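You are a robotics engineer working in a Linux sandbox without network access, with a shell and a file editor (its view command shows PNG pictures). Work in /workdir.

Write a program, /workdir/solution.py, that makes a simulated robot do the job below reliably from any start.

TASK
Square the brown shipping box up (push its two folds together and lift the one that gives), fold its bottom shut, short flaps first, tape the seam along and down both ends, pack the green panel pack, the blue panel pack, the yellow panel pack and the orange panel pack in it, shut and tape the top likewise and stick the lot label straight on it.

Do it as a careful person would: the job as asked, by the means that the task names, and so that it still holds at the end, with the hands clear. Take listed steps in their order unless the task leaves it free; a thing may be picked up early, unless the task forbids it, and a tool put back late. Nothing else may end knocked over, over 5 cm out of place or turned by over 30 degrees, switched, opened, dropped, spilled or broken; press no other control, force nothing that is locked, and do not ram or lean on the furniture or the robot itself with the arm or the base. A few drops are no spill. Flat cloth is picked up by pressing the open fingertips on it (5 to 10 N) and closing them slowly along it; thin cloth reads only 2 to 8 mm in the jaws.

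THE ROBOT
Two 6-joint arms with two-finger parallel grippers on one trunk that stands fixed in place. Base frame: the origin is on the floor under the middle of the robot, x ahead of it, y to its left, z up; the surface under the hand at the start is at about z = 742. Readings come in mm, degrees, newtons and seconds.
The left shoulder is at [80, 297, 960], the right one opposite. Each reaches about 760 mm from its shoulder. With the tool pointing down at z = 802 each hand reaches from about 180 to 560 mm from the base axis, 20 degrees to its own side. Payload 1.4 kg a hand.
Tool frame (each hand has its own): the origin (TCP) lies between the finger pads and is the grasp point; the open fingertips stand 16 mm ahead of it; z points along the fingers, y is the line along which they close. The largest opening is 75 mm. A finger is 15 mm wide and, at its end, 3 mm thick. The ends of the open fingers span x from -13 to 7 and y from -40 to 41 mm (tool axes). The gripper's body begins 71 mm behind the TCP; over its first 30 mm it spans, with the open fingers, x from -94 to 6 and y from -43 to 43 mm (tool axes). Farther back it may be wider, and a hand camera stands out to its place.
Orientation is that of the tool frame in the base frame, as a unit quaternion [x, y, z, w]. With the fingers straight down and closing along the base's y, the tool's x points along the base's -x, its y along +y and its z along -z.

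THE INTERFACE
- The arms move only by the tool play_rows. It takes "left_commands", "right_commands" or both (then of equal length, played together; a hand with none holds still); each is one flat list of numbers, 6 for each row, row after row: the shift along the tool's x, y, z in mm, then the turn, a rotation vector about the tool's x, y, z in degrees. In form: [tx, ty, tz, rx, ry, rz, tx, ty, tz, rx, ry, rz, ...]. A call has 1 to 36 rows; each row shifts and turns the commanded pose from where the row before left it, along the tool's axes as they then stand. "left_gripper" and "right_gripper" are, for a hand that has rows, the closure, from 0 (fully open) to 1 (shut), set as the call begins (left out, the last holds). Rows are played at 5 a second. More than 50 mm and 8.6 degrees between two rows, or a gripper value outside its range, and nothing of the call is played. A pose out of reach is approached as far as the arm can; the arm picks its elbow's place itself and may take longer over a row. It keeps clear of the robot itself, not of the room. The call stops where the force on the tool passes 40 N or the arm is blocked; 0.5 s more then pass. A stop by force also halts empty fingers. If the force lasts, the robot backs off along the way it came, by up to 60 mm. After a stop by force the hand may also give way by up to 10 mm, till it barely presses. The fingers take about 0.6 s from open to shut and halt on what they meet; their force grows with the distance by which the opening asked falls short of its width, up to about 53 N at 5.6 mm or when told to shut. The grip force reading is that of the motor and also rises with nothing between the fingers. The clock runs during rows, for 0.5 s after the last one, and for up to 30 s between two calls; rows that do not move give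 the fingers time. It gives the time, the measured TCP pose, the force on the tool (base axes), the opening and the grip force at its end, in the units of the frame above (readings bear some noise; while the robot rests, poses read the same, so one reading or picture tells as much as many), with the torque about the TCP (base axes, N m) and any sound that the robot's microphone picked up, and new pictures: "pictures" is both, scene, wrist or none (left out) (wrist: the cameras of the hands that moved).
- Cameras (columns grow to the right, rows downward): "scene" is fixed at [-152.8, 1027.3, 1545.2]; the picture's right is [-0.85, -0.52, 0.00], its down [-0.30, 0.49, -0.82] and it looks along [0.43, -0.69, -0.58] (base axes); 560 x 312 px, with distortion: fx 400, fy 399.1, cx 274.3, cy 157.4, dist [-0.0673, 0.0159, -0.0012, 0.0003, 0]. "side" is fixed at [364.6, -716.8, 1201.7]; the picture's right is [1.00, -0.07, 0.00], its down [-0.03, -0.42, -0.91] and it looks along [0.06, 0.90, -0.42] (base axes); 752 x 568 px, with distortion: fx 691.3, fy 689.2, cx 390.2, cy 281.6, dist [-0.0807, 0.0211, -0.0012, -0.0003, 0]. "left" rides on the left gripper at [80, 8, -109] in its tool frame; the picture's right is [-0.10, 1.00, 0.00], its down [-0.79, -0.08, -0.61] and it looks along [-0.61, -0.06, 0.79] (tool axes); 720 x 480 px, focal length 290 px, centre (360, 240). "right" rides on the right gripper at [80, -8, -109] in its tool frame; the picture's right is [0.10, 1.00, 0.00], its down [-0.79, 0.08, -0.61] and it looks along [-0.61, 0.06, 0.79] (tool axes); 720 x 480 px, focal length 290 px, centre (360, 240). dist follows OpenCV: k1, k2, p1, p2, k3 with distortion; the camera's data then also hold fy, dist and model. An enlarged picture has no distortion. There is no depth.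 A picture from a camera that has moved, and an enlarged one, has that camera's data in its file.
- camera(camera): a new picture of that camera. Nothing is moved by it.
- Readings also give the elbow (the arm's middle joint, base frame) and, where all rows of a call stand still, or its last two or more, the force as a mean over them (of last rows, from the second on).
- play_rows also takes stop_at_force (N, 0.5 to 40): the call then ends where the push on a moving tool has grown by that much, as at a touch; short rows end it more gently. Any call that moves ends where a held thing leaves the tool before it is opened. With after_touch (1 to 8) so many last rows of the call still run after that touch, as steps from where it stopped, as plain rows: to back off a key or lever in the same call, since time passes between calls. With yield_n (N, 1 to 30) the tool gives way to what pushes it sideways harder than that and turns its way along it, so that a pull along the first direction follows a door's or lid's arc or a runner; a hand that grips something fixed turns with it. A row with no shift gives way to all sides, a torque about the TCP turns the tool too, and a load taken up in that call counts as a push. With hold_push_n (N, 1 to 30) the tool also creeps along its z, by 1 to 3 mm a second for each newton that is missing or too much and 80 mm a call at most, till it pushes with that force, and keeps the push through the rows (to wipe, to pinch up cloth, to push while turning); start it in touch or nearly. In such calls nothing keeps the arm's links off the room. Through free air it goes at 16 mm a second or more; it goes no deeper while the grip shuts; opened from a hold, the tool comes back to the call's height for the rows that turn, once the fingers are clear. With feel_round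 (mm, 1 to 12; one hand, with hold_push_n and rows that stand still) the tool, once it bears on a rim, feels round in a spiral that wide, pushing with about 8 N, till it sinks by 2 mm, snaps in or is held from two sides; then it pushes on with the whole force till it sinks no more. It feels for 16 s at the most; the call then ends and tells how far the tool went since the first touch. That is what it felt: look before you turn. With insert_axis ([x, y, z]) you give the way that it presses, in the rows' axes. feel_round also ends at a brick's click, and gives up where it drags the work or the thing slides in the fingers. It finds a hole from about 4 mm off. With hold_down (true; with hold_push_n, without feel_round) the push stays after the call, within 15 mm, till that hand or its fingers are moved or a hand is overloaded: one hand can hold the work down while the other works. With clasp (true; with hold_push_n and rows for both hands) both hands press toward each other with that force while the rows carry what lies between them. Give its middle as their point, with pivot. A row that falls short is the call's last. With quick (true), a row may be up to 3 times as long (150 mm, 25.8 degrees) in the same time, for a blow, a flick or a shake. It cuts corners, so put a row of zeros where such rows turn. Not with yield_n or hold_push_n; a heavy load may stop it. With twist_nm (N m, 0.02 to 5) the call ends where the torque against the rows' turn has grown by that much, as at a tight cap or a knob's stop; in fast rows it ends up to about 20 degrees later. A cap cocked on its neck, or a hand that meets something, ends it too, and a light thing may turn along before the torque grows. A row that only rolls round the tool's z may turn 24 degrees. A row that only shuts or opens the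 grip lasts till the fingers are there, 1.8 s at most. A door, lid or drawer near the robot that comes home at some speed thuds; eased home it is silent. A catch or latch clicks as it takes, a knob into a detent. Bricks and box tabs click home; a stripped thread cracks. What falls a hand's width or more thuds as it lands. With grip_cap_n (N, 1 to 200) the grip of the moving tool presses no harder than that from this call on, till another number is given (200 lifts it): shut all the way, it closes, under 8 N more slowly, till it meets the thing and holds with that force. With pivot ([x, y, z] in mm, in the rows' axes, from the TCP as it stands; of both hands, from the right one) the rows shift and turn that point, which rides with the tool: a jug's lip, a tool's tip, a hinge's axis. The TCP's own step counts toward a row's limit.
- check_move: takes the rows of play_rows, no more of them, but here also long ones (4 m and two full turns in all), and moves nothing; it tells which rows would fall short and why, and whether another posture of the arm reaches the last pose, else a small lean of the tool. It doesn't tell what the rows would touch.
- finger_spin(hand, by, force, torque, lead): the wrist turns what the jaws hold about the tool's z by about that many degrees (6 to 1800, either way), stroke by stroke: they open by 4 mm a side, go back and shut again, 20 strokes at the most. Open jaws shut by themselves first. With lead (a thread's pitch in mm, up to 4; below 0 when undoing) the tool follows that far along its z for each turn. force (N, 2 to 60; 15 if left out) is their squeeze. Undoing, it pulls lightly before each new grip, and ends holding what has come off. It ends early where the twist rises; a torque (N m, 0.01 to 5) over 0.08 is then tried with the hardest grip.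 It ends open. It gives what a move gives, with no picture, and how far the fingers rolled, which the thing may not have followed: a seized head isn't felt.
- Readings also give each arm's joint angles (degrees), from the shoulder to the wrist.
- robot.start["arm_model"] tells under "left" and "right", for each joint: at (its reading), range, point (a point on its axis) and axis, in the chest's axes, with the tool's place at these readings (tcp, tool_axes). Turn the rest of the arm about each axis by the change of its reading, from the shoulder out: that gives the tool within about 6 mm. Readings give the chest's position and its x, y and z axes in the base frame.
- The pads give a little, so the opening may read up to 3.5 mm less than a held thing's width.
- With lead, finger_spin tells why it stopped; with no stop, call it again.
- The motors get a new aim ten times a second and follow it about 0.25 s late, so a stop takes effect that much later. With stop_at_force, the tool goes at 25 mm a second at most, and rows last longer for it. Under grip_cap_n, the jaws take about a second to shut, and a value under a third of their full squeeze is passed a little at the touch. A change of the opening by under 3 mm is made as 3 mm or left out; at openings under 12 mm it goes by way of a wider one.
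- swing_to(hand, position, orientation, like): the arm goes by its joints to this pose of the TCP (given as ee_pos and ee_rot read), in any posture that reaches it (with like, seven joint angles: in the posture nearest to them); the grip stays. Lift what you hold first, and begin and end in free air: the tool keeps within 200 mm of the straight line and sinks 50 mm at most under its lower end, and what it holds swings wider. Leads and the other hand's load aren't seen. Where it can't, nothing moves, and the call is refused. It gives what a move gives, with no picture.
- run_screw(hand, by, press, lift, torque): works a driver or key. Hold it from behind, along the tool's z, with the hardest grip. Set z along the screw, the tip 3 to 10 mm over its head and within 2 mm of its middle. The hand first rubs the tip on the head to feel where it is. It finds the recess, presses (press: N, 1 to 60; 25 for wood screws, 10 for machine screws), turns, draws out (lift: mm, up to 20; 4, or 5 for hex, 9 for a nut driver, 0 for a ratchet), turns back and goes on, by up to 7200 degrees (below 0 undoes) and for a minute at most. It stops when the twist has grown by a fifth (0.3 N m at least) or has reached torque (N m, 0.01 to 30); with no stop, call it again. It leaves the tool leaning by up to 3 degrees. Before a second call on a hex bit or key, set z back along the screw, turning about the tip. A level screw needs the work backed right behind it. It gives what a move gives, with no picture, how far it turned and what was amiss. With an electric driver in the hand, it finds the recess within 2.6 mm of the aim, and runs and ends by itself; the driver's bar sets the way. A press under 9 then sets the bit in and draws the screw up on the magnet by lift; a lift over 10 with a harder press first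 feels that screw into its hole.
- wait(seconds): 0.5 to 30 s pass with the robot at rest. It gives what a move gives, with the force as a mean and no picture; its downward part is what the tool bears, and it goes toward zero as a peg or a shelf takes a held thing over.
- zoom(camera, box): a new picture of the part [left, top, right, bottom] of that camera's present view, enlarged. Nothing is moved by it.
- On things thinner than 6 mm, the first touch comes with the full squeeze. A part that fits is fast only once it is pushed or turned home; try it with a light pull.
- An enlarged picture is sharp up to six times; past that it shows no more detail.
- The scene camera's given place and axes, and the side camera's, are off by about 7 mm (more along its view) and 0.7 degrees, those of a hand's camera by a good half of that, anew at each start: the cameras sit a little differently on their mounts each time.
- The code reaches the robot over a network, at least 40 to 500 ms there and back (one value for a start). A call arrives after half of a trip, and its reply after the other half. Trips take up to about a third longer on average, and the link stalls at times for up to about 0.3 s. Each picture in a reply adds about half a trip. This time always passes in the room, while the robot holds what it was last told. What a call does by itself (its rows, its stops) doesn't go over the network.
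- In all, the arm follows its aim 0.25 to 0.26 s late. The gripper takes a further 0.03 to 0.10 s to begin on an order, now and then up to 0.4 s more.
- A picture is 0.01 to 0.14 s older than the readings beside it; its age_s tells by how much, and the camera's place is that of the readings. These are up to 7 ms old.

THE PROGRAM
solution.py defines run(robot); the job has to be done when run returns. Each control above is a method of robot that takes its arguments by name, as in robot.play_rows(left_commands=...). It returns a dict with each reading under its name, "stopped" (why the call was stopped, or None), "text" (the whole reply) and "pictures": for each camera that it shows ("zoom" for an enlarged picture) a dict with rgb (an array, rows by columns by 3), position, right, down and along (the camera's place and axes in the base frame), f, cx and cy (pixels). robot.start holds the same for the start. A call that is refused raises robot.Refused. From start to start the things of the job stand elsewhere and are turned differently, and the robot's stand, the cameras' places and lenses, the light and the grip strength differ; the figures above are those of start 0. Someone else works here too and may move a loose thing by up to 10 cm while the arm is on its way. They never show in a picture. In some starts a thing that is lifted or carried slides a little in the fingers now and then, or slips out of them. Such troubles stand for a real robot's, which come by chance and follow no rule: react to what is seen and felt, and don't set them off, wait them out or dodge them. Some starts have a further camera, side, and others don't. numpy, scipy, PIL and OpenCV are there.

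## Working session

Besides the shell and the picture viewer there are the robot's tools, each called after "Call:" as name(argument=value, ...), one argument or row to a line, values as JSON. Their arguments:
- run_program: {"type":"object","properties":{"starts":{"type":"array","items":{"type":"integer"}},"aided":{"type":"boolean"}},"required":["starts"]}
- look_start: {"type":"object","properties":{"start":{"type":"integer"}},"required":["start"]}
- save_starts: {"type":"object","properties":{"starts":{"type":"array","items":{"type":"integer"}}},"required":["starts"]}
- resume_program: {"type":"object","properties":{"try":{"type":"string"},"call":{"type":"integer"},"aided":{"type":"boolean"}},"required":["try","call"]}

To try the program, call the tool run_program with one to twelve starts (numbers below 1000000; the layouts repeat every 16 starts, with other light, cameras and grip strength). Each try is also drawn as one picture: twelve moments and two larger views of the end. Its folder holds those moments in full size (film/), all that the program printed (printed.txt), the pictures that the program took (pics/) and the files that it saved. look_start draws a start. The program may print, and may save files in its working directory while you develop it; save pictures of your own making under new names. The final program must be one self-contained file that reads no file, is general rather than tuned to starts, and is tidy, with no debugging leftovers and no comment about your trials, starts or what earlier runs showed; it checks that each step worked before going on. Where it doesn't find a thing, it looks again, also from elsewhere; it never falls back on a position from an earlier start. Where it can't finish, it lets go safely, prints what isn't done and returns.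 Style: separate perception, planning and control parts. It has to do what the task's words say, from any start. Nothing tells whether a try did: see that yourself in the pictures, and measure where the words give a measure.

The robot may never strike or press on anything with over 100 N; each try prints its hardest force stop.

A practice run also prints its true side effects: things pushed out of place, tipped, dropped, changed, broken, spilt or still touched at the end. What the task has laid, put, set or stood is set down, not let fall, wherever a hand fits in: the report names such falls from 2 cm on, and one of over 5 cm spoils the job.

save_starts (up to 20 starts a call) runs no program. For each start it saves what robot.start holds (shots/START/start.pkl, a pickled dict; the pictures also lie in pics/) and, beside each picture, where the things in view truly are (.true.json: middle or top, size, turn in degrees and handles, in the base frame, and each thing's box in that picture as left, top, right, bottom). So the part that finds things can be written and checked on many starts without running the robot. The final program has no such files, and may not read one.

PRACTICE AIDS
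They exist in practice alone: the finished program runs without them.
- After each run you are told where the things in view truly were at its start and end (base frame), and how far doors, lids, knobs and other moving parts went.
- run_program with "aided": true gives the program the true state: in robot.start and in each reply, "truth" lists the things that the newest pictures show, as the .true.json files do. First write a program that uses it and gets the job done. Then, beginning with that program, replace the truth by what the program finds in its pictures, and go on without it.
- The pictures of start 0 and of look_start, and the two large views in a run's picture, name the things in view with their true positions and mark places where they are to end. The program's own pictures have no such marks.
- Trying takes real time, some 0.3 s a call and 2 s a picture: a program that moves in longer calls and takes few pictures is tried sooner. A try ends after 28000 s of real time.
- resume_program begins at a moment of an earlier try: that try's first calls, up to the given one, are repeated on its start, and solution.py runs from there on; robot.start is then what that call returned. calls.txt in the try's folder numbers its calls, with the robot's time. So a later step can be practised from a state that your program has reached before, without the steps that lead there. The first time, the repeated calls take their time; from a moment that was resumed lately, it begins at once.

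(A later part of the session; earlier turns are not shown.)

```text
[741] Trying again: there is no room or reach to grip the tape gun.
[746] Trying again: there is no room or reach to grip the tape gun.
[747] Trying again: there is no room or reach to grip the tape gun.
[748] Trying again: there is no room or reach to grip the tape gun.
[749] Trying again: there is no room or reach to grip the tape gun.
[750] Trying again: there is no room or reach to grip the tape gun.
[751] Trying again: there is no room or reach to grip the tape gun.
[756] Trying again: there is no room or reach to grip the tape gun.
[757] Trying again: there is no room or reach to grip the tape gun.
[758] Trying again: there is no room or reach to grip the tape gun.
[759] Trying again: there is no room or reach to grip the tape gun.
[760] Trying again: there is no room or reach to grip the tape gun.
[761] Trying again: there is no room or reach to grip the tape gun.
[766] Trying again: there is no room or reach to grip the tape gun.
[767] Trying again: there is no room or reach to grip the tape gun.
[768] Trying again: there is no room or reach to grip the tape gun.
[769] Trying again: there is no room or reach to grip the tape gun.
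[770] Trying again: there is no room or reach to grip the tape gun.
[771] EXC step 11 Setback('there is no room or reach to grip the tape gun')
[771] ['lift_gun:2487', 'take:2080', '<lambda>:2487', 'w:2733', 'need:1457']

start 200: the program ran to its end; ended at 1308 s after 599 calls; force stops 0; side effects: none; picture: runs/110_start200/film.png
truly, at the start (base frame, mm): brown shipping box middle [437.0, -46.0, 744.0], turned -99.0 degrees; green panel pack middle [256.0, 231.0, 760.0], turned 21.0 degrees; brown shipping box inside top [393.0, -38.0, 820.0], turned -99.0 degrees; blue panel pack middle [530.0, 169.0, 760.0], turned -93.0 degrees; yellow panel pack middle [273.0, -317.0, 761.0], turned 0.0 degrees; orange panel pack middle [404.0, -338.0, 760.0], turned 6.0 degrees; lot label middle [460.0, 295.0, 815.0], turned -57.0 degrees; brown shipping box back bottom flap middle [325.0, -179.0, 753.0], turned to 0.0 degrees (shut 90.0, open 0.0); brown shipping box right bottom flap middle [324.0, -215.0, 746.0], turned to -0.0 degrees (shut 90.0, open 0.0); brown shipping box back wall middle [413.0, -194.0, 753.0], turned to 178.0 degrees (shut 90.0, open 0.0); brown shipping box front bottom flap middle [349.0, -31.0, 744.0], turned to 0.0 degrees (shut 90.0, open 0.0); brown shipping box left bottom flap middle [359.0, 3.0, 750.0], turned to 0.0 degrees (shut 90.0, open 0.0); brown shipping box left wall middle [443.0, -11.0, 750.0], turned to 2.0 degrees (shut 90.0, open 0.0); brown shipping box back top flap middle [501.0, -208.0, 753.0], turned to 0.0 degrees (shut 90.0, open 0.0); label feeder middle [492.0, 315.0, 777.0], turned -57.0 degrees; brown shipping box front top flap middle [525.0, -60.0, 744.0], turned to 0.0 degrees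 (shut 90.0, open 0.0)
truly, at the end (base frame, mm): brown shipping box middle [433.0, 18.0, 794.0], turned -49.0 degrees; green panel pack middle [394.0, -10.0, 768.0], turned -50.0 degrees; brown shipping box inside top [375.0, -32.0, 750.0], turned -49.0 degrees; blue panel pack middle [350.0, -51.0, 768.0], turned -50.0 degrees; yellow panel pack middle [390.0, -6.0, 808.0], turned 131.0 degrees; orange panel pack middle [344.0, -46.0, 808.0], turned 131.0 degrees; lot label middle [403.0, -5.0, 847.0], turned -139.0 degrees; red tape gun middle [334.0, -480.0, 769.0], turned -15.0 degrees; label feeder middle [492.0, 315.0, 777.0], turned -57.0 degrees; brown shipping box back top flap middle [350.0, -62.0, 845.0], turned to 90.2 degrees (shut 90.0, open 0.0); brown shipping box back wall middle [321.0, -87.0, 794.0], turned to 92.6 degrees (shut 90.0, open 0.0); brown shipping box left wall middle [304.0, 50.0, 794.0], turned to 87.4 degrees (shut 90.0, open 0.0); brown shipping box right wall middle [450.0, -119.0, 794.0], turned to 87.4 degrees (shut 90.0, open 0.0); brown shipping box left top flap middle [330.0, 23.0, 841.0], turned to 89.9 degrees (shut 90.0, open 0.0); brown shipping box back bottom flap middle [350.0, -62.0, 744.0], turned to 90.0 degrees (shut 90.0, open 0.0); brown shipping box right bottom flap middle [424.0, -91.0, 747.0], turned to 89.7 degrees (shut 90.0, open 0.0)
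truly, parts that move: brown shipping box back bottom flap turns from 90 (shut) to 0 (open) degrees: 0 at the start, -0.8 to 90.5 on the way, 90 at the end; brown shipping box right bottom flap turns from 90 (shut) to 0 (open) degrees: -0 at the start, -0 to 169.4 on the way, 89.7 at the end; brown shipping box back wall turns from 90 (shut) to 0 (open) degrees: 178 at the start, 45 to 178 on the way, 92.6 at the end; brown shipping box front bottom flap turns from 90 (shut) to 0 (open) degrees: 0 at the start, -0.6 to 90.5 on the way, 90 at the end; brown shipping box left bottom flap turns from 90 (shut) to 0 (open) degrees: 0 at the start, 0 to 169.6 on the way, 89.7 at the end; brown shipping box left wall turns from 90 (shut) to 0 (open) degrees: 2 at the start, 2 to 135 on the way, 87.4 at the end; brown shipping box back top flap turns from 90 (shut) to 0 (open) degrees: 0 at the start, -1.1 to 90.4 on the way, 90.2 at the end; brown shipping box front top flap turns from 90 (shut) to 0 (open) degrees: 0 at the start, 0 to 90 on the way, 90 at the end
[599] reached step 16 t 1308.3

start 201: the program ran to its end; ended at 1336 s after 634 calls; force stops 0; side effects: none; picture: runs/110_start201/film.png
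truly, at the start (base frame, mm): brown shipping box middle [378.0, 112.0, 744.0], turned -80.0 degrees; green panel pack middle [378.0, 298.0, 760.0], turned 1.0 degrees; brown shipping box inside top [334.0, 104.0, 820.0], turned -80.0 degrees; blue panel pack middle [230.0, 365.0, 760.0], turned -111.0 degrees; yellow panel pack middle [317.0, -218.0, 761.0], turned 102.0 degrees; orange panel pack middle [486.0, -202.0, 761.0], turned 139.0 degrees; lot label middle [366.0, 445.0, 815.0], turned -122.0 degrees; brown shipping box back bottom flap middle [318.0, -51.0, 753.0], turned to 0.0 degrees (shut 90.0, open 0.0); brown shipping box right bottom flap middle [328.0, -85.0, 746.0], turned to -0.0 degrees (shut 90.0, open 0.0); brown shipping box back wall middle [405.0, -35.0, 753.0], turned to 178.0 degrees (shut 90.0, open 0.0); brown shipping box front bottom flap middle [290.0, 96.0, 744.0], turned to 0.0 degrees (shut 90.0, open 0.0); brown shipping box left bottom flap middle [288.0, 131.0, 750.0], turned to 0.0 degrees (shut 90.0, open 0.0); brown shipping box left wall middle [371.0, 147.0, 750.0], turned to 2.0 degrees (shut 90.0, open 0.0); brown shipping box right wall middle [412.0, -70.0, 746.0], turned to 2.0 degrees (shut 90.0, open 0.0); label feeder middle [398.0, 425.0, 777.0], turned -122.0 degrees; brown shipping box left top flap middle [455.0, 162.0, 750.0], turned to 0.0 degrees (shut 90.0, open 0.0)
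truly, at the end (base frame, mm): brown shipping box middle [471.0, 50.0, 794.0], turned -50.0 degrees; green panel pack middle [436.0, 25.0, 767.0], turned -50.0 degrees; brown shipping box inside top [413.0, 0.0, 750.0], turned -50.0 degrees; blue panel pack middle [391.0, -16.0, 768.0], turned 129.0 degrees; yellow panel pack middle [428.0, 30.0, 808.0], turned -50.0 degrees; orange panel pack middle [380.0, -11.0, 808.0], turned -50.0 degrees; lot label middle [445.0, 23.0, 847.0], turned -141.0 degrees; label feeder middle [398.0, 425.0, 777.0], turned -122.0 degrees; red tape gun middle [469.0, -351.0, 769.0], turned 2.0 degrees; brown shipping box left wall middle [343.0, 83.0, 794.0], turned to 87.4 degrees (shut 90.0, open 0.0); brown shipping box left top flap middle [369.0, 55.0, 841.0], turned to 89.9 degrees (shut 90.0, open 0.0); brown shipping box back wall middle [358.0, -54.0, 794.0], turned to 92.6 degrees (shut 90.0, open 0.0); brown shipping box back top flap middle [387.0, -29.0, 845.0], turned to 90.2 degrees (shut 90.0, open 0.0); brown shipping box right top flap middle [461.0, -60.0, 839.0], turned to 92.6 degrees (shut 90.0, open 0.0); brown shipping box right wall middle [486.0, -88.0, 794.0], turned to 87.4 degrees (shut 90.0, open 0.0); brown shipping box left bottom flap middle [369.0, 55.0, 747.0], turned to 89.7 degrees (shut 90.0, open 0.0)
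truly, parts that move: brown shipping box back bottom flap turns from 90 (shut) to 0 (open) degrees: 0 at the start, 0 to 90.4 on the way, 90 at the end; brown shipping box right bottom flap turns from 90 (shut) to 0 (open) degrees: -0 at the start, -0 to 170.1 on the way, 89.7 at the end; brown shipping box back wall turns from 90 (shut) to 0 (open) degrees: 178 at the start, 45 to 178 on the way, 92.6 at the end; brown shipping box front bottom flap turns from 90 (shut) to 0 (open) degrees: 0 at the start, 0 to 90.4 on the way, 90 at the end; brown shipping box left bottom flap turns from 90 (shut) to 0 (open) degrees: 0 at the start, 0 to 169.9 on the way, 89.7 at the end; brown shipping box left wall turns from 90 (shut) to 0 (open) degrees: 2 at the start, 2 to 135 on the way, 87.4 at the end; brown shipping box right wall turns from 90 (shut) to 0 (open) degrees: 2 at the start, 2 to 135 on the way, 87.4 at the end; brown shipping box left top flap turns from 90 (shut) to 0 (open) degrees: 0 at the start, -1.2 to 97.9 on the way, 89.9 at the end
[634] reached step 16 t 1336.2

start 202: the program ran to its end; ended at 1197 s after 650 calls; force stops 0; side effects: none; picture: runs/110_start202/film.png
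truly, at the start (base frame, mm): brown shipping box middle [486.0, 90.0, 744.0], turned -81.0 degrees; green panel pack middle [336.0, 258.0, 761.0], turned 88.0 degrees; brown shipping box inside top [442.0, 83.0, 820.0], turned -81.0 degrees; blue panel pack middle [649.0, 292.0, 760.0], turned 0.0 degrees; yellow panel pack middle [384.0, -229.0, 761.0], turned -80.0 degrees; orange panel pack middle [565.0, -235.0, 760.0], turned 22.0 degrees; lot label middle [537.0, 397.0, 815.0], turned -48.0 degrees; brown shipping box left bottom flap middle [396.0, 112.0, 750.0], turned to 0.0 degrees (shut 90.0, open 0.0); brown shipping box front bottom flap middle [398.0, 77.0, 744.0], turned to 0.0 degrees (shut 90.0, open 0.0); brown shipping box left wall middle [480.0, 125.0, 750.0], turned to 2.0 degrees (shut 90.0, open 0.0); brown shipping box back bottom flap middle [421.0, -71.0, 753.0], turned to 0.0 degrees (shut 90.0, open 0.0); brown shipping box left top flap middle [564.0, 138.0, 750.0], turned to 0.0 degrees (shut 90.0, open 0.0); brown shipping box right bottom flap middle [430.0, -106.0, 746.0], turned to -0.0 degrees (shut 90.0, open 0.0); brown shipping box front top flap middle [573.0, 104.0, 744.0], turned to 0.0 degrees (shut 90.0, open 0.0); brown shipping box back wall middle [509.0, -58.0, 753.0], turned to 178.0 degrees (shut 90.0, open 0.0); label feeder middle [565.0, 422.0, 777.0], turned -48.0 degrees
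truly, at the end (base frame, mm): brown shipping box middle [477.0, 44.0, 794.0], turned -50.0 degrees; green panel pack middle [439.0, 15.0, 769.0], turned 130.0 degrees; brown shipping box inside top [419.0, -5.0, 750.0], turned -50.0 degrees; blue panel pack middle [394.0, -26.0, 769.0], turned 129.0 degrees; yellow panel pack middle [434.0, 26.0, 809.0], turned 130.0 degrees; orange panel pack middle [384.0, -16.0, 809.0], turned 130.0 degrees; lot label middle [449.0, 15.0, 848.0], turned -140.0 degrees; brown shipping box left wall middle [349.0, 78.0, 794.0], turned to 87.4 degrees (shut 90.0, open 0.0); brown shipping box left top flap middle [374.0, 50.0, 841.0], turned to 89.9 degrees (shut 90.0, open 0.0); red tape gun middle [518.0, -372.0, 769.0], turned 11.0 degrees; brown shipping box back wall middle [364.0, -59.0, 794.0], turned to 92.6 degrees (shut 90.0, open 0.0); brown shipping box back top flap middle [393.0, -35.0, 845.0], turned to 90.2 degrees (shut 90.0, open 0.0); label feeder middle [565.0, 422.0, 777.0], turned -48.0 degrees; brown shipping box right top flap middle [467.0, -65.0, 840.0], turned to 91.7 degrees (shut 90.0, open 0.0); brown shipping box left bottom flap middle [374.0, 50.0, 747.0], turned to 89.7 degrees (shut 90.0, open 0.0); brown shipping box front top flap middle [448.0, 20.0, 845.0], turned to 90.0 degrees (shut 90.0, open 0.0)
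truly, parts that move: brown shipping box left bottom flap turns from 90 (shut) to 0 (open) degrees: 0 at the start, 0 to 169.2 on the way, 89.7 at the end; brown shipping box front bottom flap turns from 90 (shut) to 0 (open) degrees: 0 at the start, -1.5 to 90.4 on the way, 90 at the end; brown shipping box left wall turns from 90 (shut) to 0 (open) degrees: 2 at the start, 2 to 135 on the way, 87.4 at the end; brown shipping box back bottom flap turns from 90 (shut) to 0 (open) degrees: 0 at the start, -1.5 to 90.4 on the way, 90 at the end; brown shipping box left top flap turns from 90 (shut) to 0 (open) degrees: 0 at the start, -0.9 to 98.4 on the way, 89.9 at the end; brown shipping box right bottom flap turns from 90 (shut) to 0 (open) degrees: -0 at the start, -0 to 169.5 on the way, 89.7 at the end; brown shipping box front top flap turns from 90 (shut) to 0 (open) degrees: 0 at the start, -0.6 to 90 on the way, 90 at the end; brown shipping box back wall turns from 90 (shut) to 0 (open) degrees: 178 at the start, 45 to 178 on the way, 92.6 at the end
[650] reached step 16 t 1197.1

start 203: the program ran to its end; ended at 1946 s after 1308 calls; force stops 0; side effects: none; picture: runs/110_start203/film.png
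truly, at the start (base frame, mm): brown shipping box middle [466.0, 58.0, 744.0], turned -82.0 degrees; green panel pack middle [588.0, 227.0, 761.0], turned 160.0 degrees; brown shipping box inside top [421.0, 52.0, 820.0], turned -82.0 degrees; blue panel pack middle [382.0, 225.0, 761.0], turned -95.0 degrees; yellow panel pack middle [414.0, -270.0, 761.0], turned -153.0 degrees; orange panel pack middle [543.0, -287.0, 760.0], turned 8.0 degrees; lot label middle [452.0, 391.0, 815.0], turned -83.0 degrees; brown shipping box left bottom flap middle [376.0, 81.0, 750.0], turned to 0.0 degrees (shut 90.0, open 0.0); brown shipping box left wall middle [461.0, 93.0, 750.0], turned to 2.0 degrees (shut 90.0, open 0.0); brown shipping box front bottom flap middle [378.0, 45.0, 744.0], turned to 0.0 degrees (shut 90.0, open 0.0); brown shipping box left top flap middle [545.0, 105.0, 750.0], turned to 0.0 degrees (shut 90.0, open 0.0); label feeder middle [490.0, 396.0, 777.0], turned -83.0 degrees; brown shipping box front top flap middle [553.0, 70.0, 744.0], turned to 0.0 degrees (shut 90.0, open 0.0); red tape gun middle [585.0, -436.0, 769.0], turned 22.0 degrees; brown shipping box back bottom flap middle [399.0, -103.0, 753.0], turned to 0.0 degrees (shut 90.0, open 0.0); brown shipping box back wall middle [487.0, -90.0, 753.0], turned to 178.0 degrees (shut 90.0, open 0.0)
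truly, at the end (base frame, mm): brown shipping box middle [472.0, -47.0, 794.0], turned -98.0 degrees; green panel pack middle [430.0, -40.0, 769.0], turned -98.0 degrees; brown shipping box inside top [396.0, -37.0, 750.0], turned -98.0 degrees; blue panel pack middle [367.0, -35.0, 769.0], turned -98.0 degrees; yellow panel pack middle [395.0, -587.0, 785.0], turned -146.0 degrees; orange panel pack middle [543.0, -287.0, 760.0], turned 8.0 degrees; lot label middle [452.0, 391.0, 815.0], turned -83.0 degrees; brown shipping box right top flap middle [381.0, -152.0, 879.0], turned to -1.4 degrees (shut 90.0, open 0.0); brown shipping box back top flap middle [318.0, -33.0, 883.0], turned to -1.5 degrees (shut 90.0, open 0.0); brown shipping box left top flap middle [410.0, 71.0, 879.0], turned to -0.0 degrees (shut 90.0, open 0.0); brown shipping box front top flap middle [472.0, -47.0, 883.0], turned to 0.3 degrees (shut 90.0, open 0.0); brown shipping box right wall middle [381.0, -151.0, 794.0], turned to 87.4 degrees (shut 90.0, open 0.0); brown shipping box back wall middle [319.0, -33.0, 794.0], turned to 92.6 degrees (shut 90.0, open 0.0); brown shipping box left wall middle [410.0, 71.0, 794.0], turned to 87.4 degrees (shut 90.0, open 0.0); brown shipping box right bottom flap middle [384.0, -113.0, 748.0], turned to 90.0 degrees (shut 90.0, open 0.0); brown shipping box back bottom flap middle [357.0, -38.0, 744.0], turned to 90.3 degrees (shut 90.0, open 0.0)
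truly, parts that move: brown shipping box left bottom flap turns from 90 (shut) to 0 (open) degrees: 0 at the start, 0 to 170.1 on the way, 90 at the end; brown shipping box left wall turns from 90 (shut) to 0 (open) degrees: 2 at the start, 2 to 135 on the way, 87.4 at the end; brown shipping box front bottom flap turns from 90 (shut) to 0 (open) degrees: 0 at the start, 0 to 90.4 on the way, 90.3 at the end; brown shipping box left top flap turns from 90 (shut) to 0 (open) degrees: 0 at the start, 0 to 0 on the way, -0 at the end; brown shipping box front top flap turns from 90 (shut) to 0 (open) degrees: 0 at the start, -1.3 to 3.4 on the way, 0.3 at the end; brown shipping box back bottom flap turns from 90 (shut) to 0 (open) degrees: 0 at the start, 0 to 90.4 on the way, 90.3 at the end; brown shipping box back wall turns from 90 (shut) to 0 (open) degrees: 178 at the start, 45 to 178 on the way, 92.6 at the end; brown shipping box right bottom flap turns from 90 (shut) to 0 (open) degrees: -0 at the start, -0 to 170 on the way, 90 at the end
[119] Trying again: something has been moved.
[368] Trying again: the yellow panel pack is not to be seen.
[444] Trying again: the yellow panel pack is not to be seen.
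[520] Trying again: the yellow panel pack is not to be seen.
[596] Trying again: the yellow panel pack is not to be seen.
[672] Trying again: the yellow panel pack is not to be seen.
[748] Trying again: the yellow panel pack is not to be seen.
[928] Trying again: the yellow panel pack is not to be seen.
[1004] Trying again: the yellow panel pack is not to be seen.
[1080] Trying again: the yellow panel pack is not to be seen.
[1156] Trying again: the yellow panel pack is not to be seen.
[1232] Trying again: the yellow panel pack is not to be seen.
[1308] EXC step 8 Setback('the yellow panel pack is not to be seen')
[1308] ['pack:2446', 'put_in:2463', 'take_pack:2195', 'take:2084', 'find:2034']
```

```bash
cd /workdir && wc -l src/*.py && ls tries 2>/dev/null | tail -3; ls
```

```text
   131 src/10_geometry.py
   109 src/20_arm.py
   138 src/25_things.py
   104 src/30_view.py
   192 src/40_calibration.py
   130 src/45_fitting.py
   158 src/47_scene.py
   339 src/55_strokes.py
   124 src/60_clearance.py
   327 src/65_planner.py
   188 src/70_control.py
   195 src/80_worker.py
   546 src/90_job.py
  2681 total
build.py
dev
old
pics
runs
shots
solution.py
src
start0
tools
view
```

```bash
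cd /workdir && python3 tools/tr.py 110 203 -t yellow,gun | cut -c1-220 | awk 'NR<=10 || /yellow|step/' | head -80
```

```text
0 0s __init__    yellow(414,-270,761)y-153 t2 gun(506,-487,769)y22 t0
       STEP 0 look the table over
23 55s survey>look_around>travel L cpu8  
38 78s survey>look_around>look R   
       see box [466.5  59.  736. ] -81.8 [2.] share 0.85 doubt 0.28
       see tape gun [ 505.2 -488.8  763.8] 22.3 [] share 0.91 doubt 0.63
       see lot label [449.7 390.7 812.3] -83.0 [] share 1.0 doubt 0.63
       see green [588.2 227.  775.1] 160.9 [] share 0.97 doubt 1.43
       see blue [381.4 224.5 777.6] 85.9 [] share 0.98 doubt 0.49
       see yellow [ 414.2 -270.6  777. ] 26.4 [] share 1.0 doubt 0.54
       see yellow [ 414.6 -271.   781.6] 26.4 [] share 0.99 doubt 0.55
```

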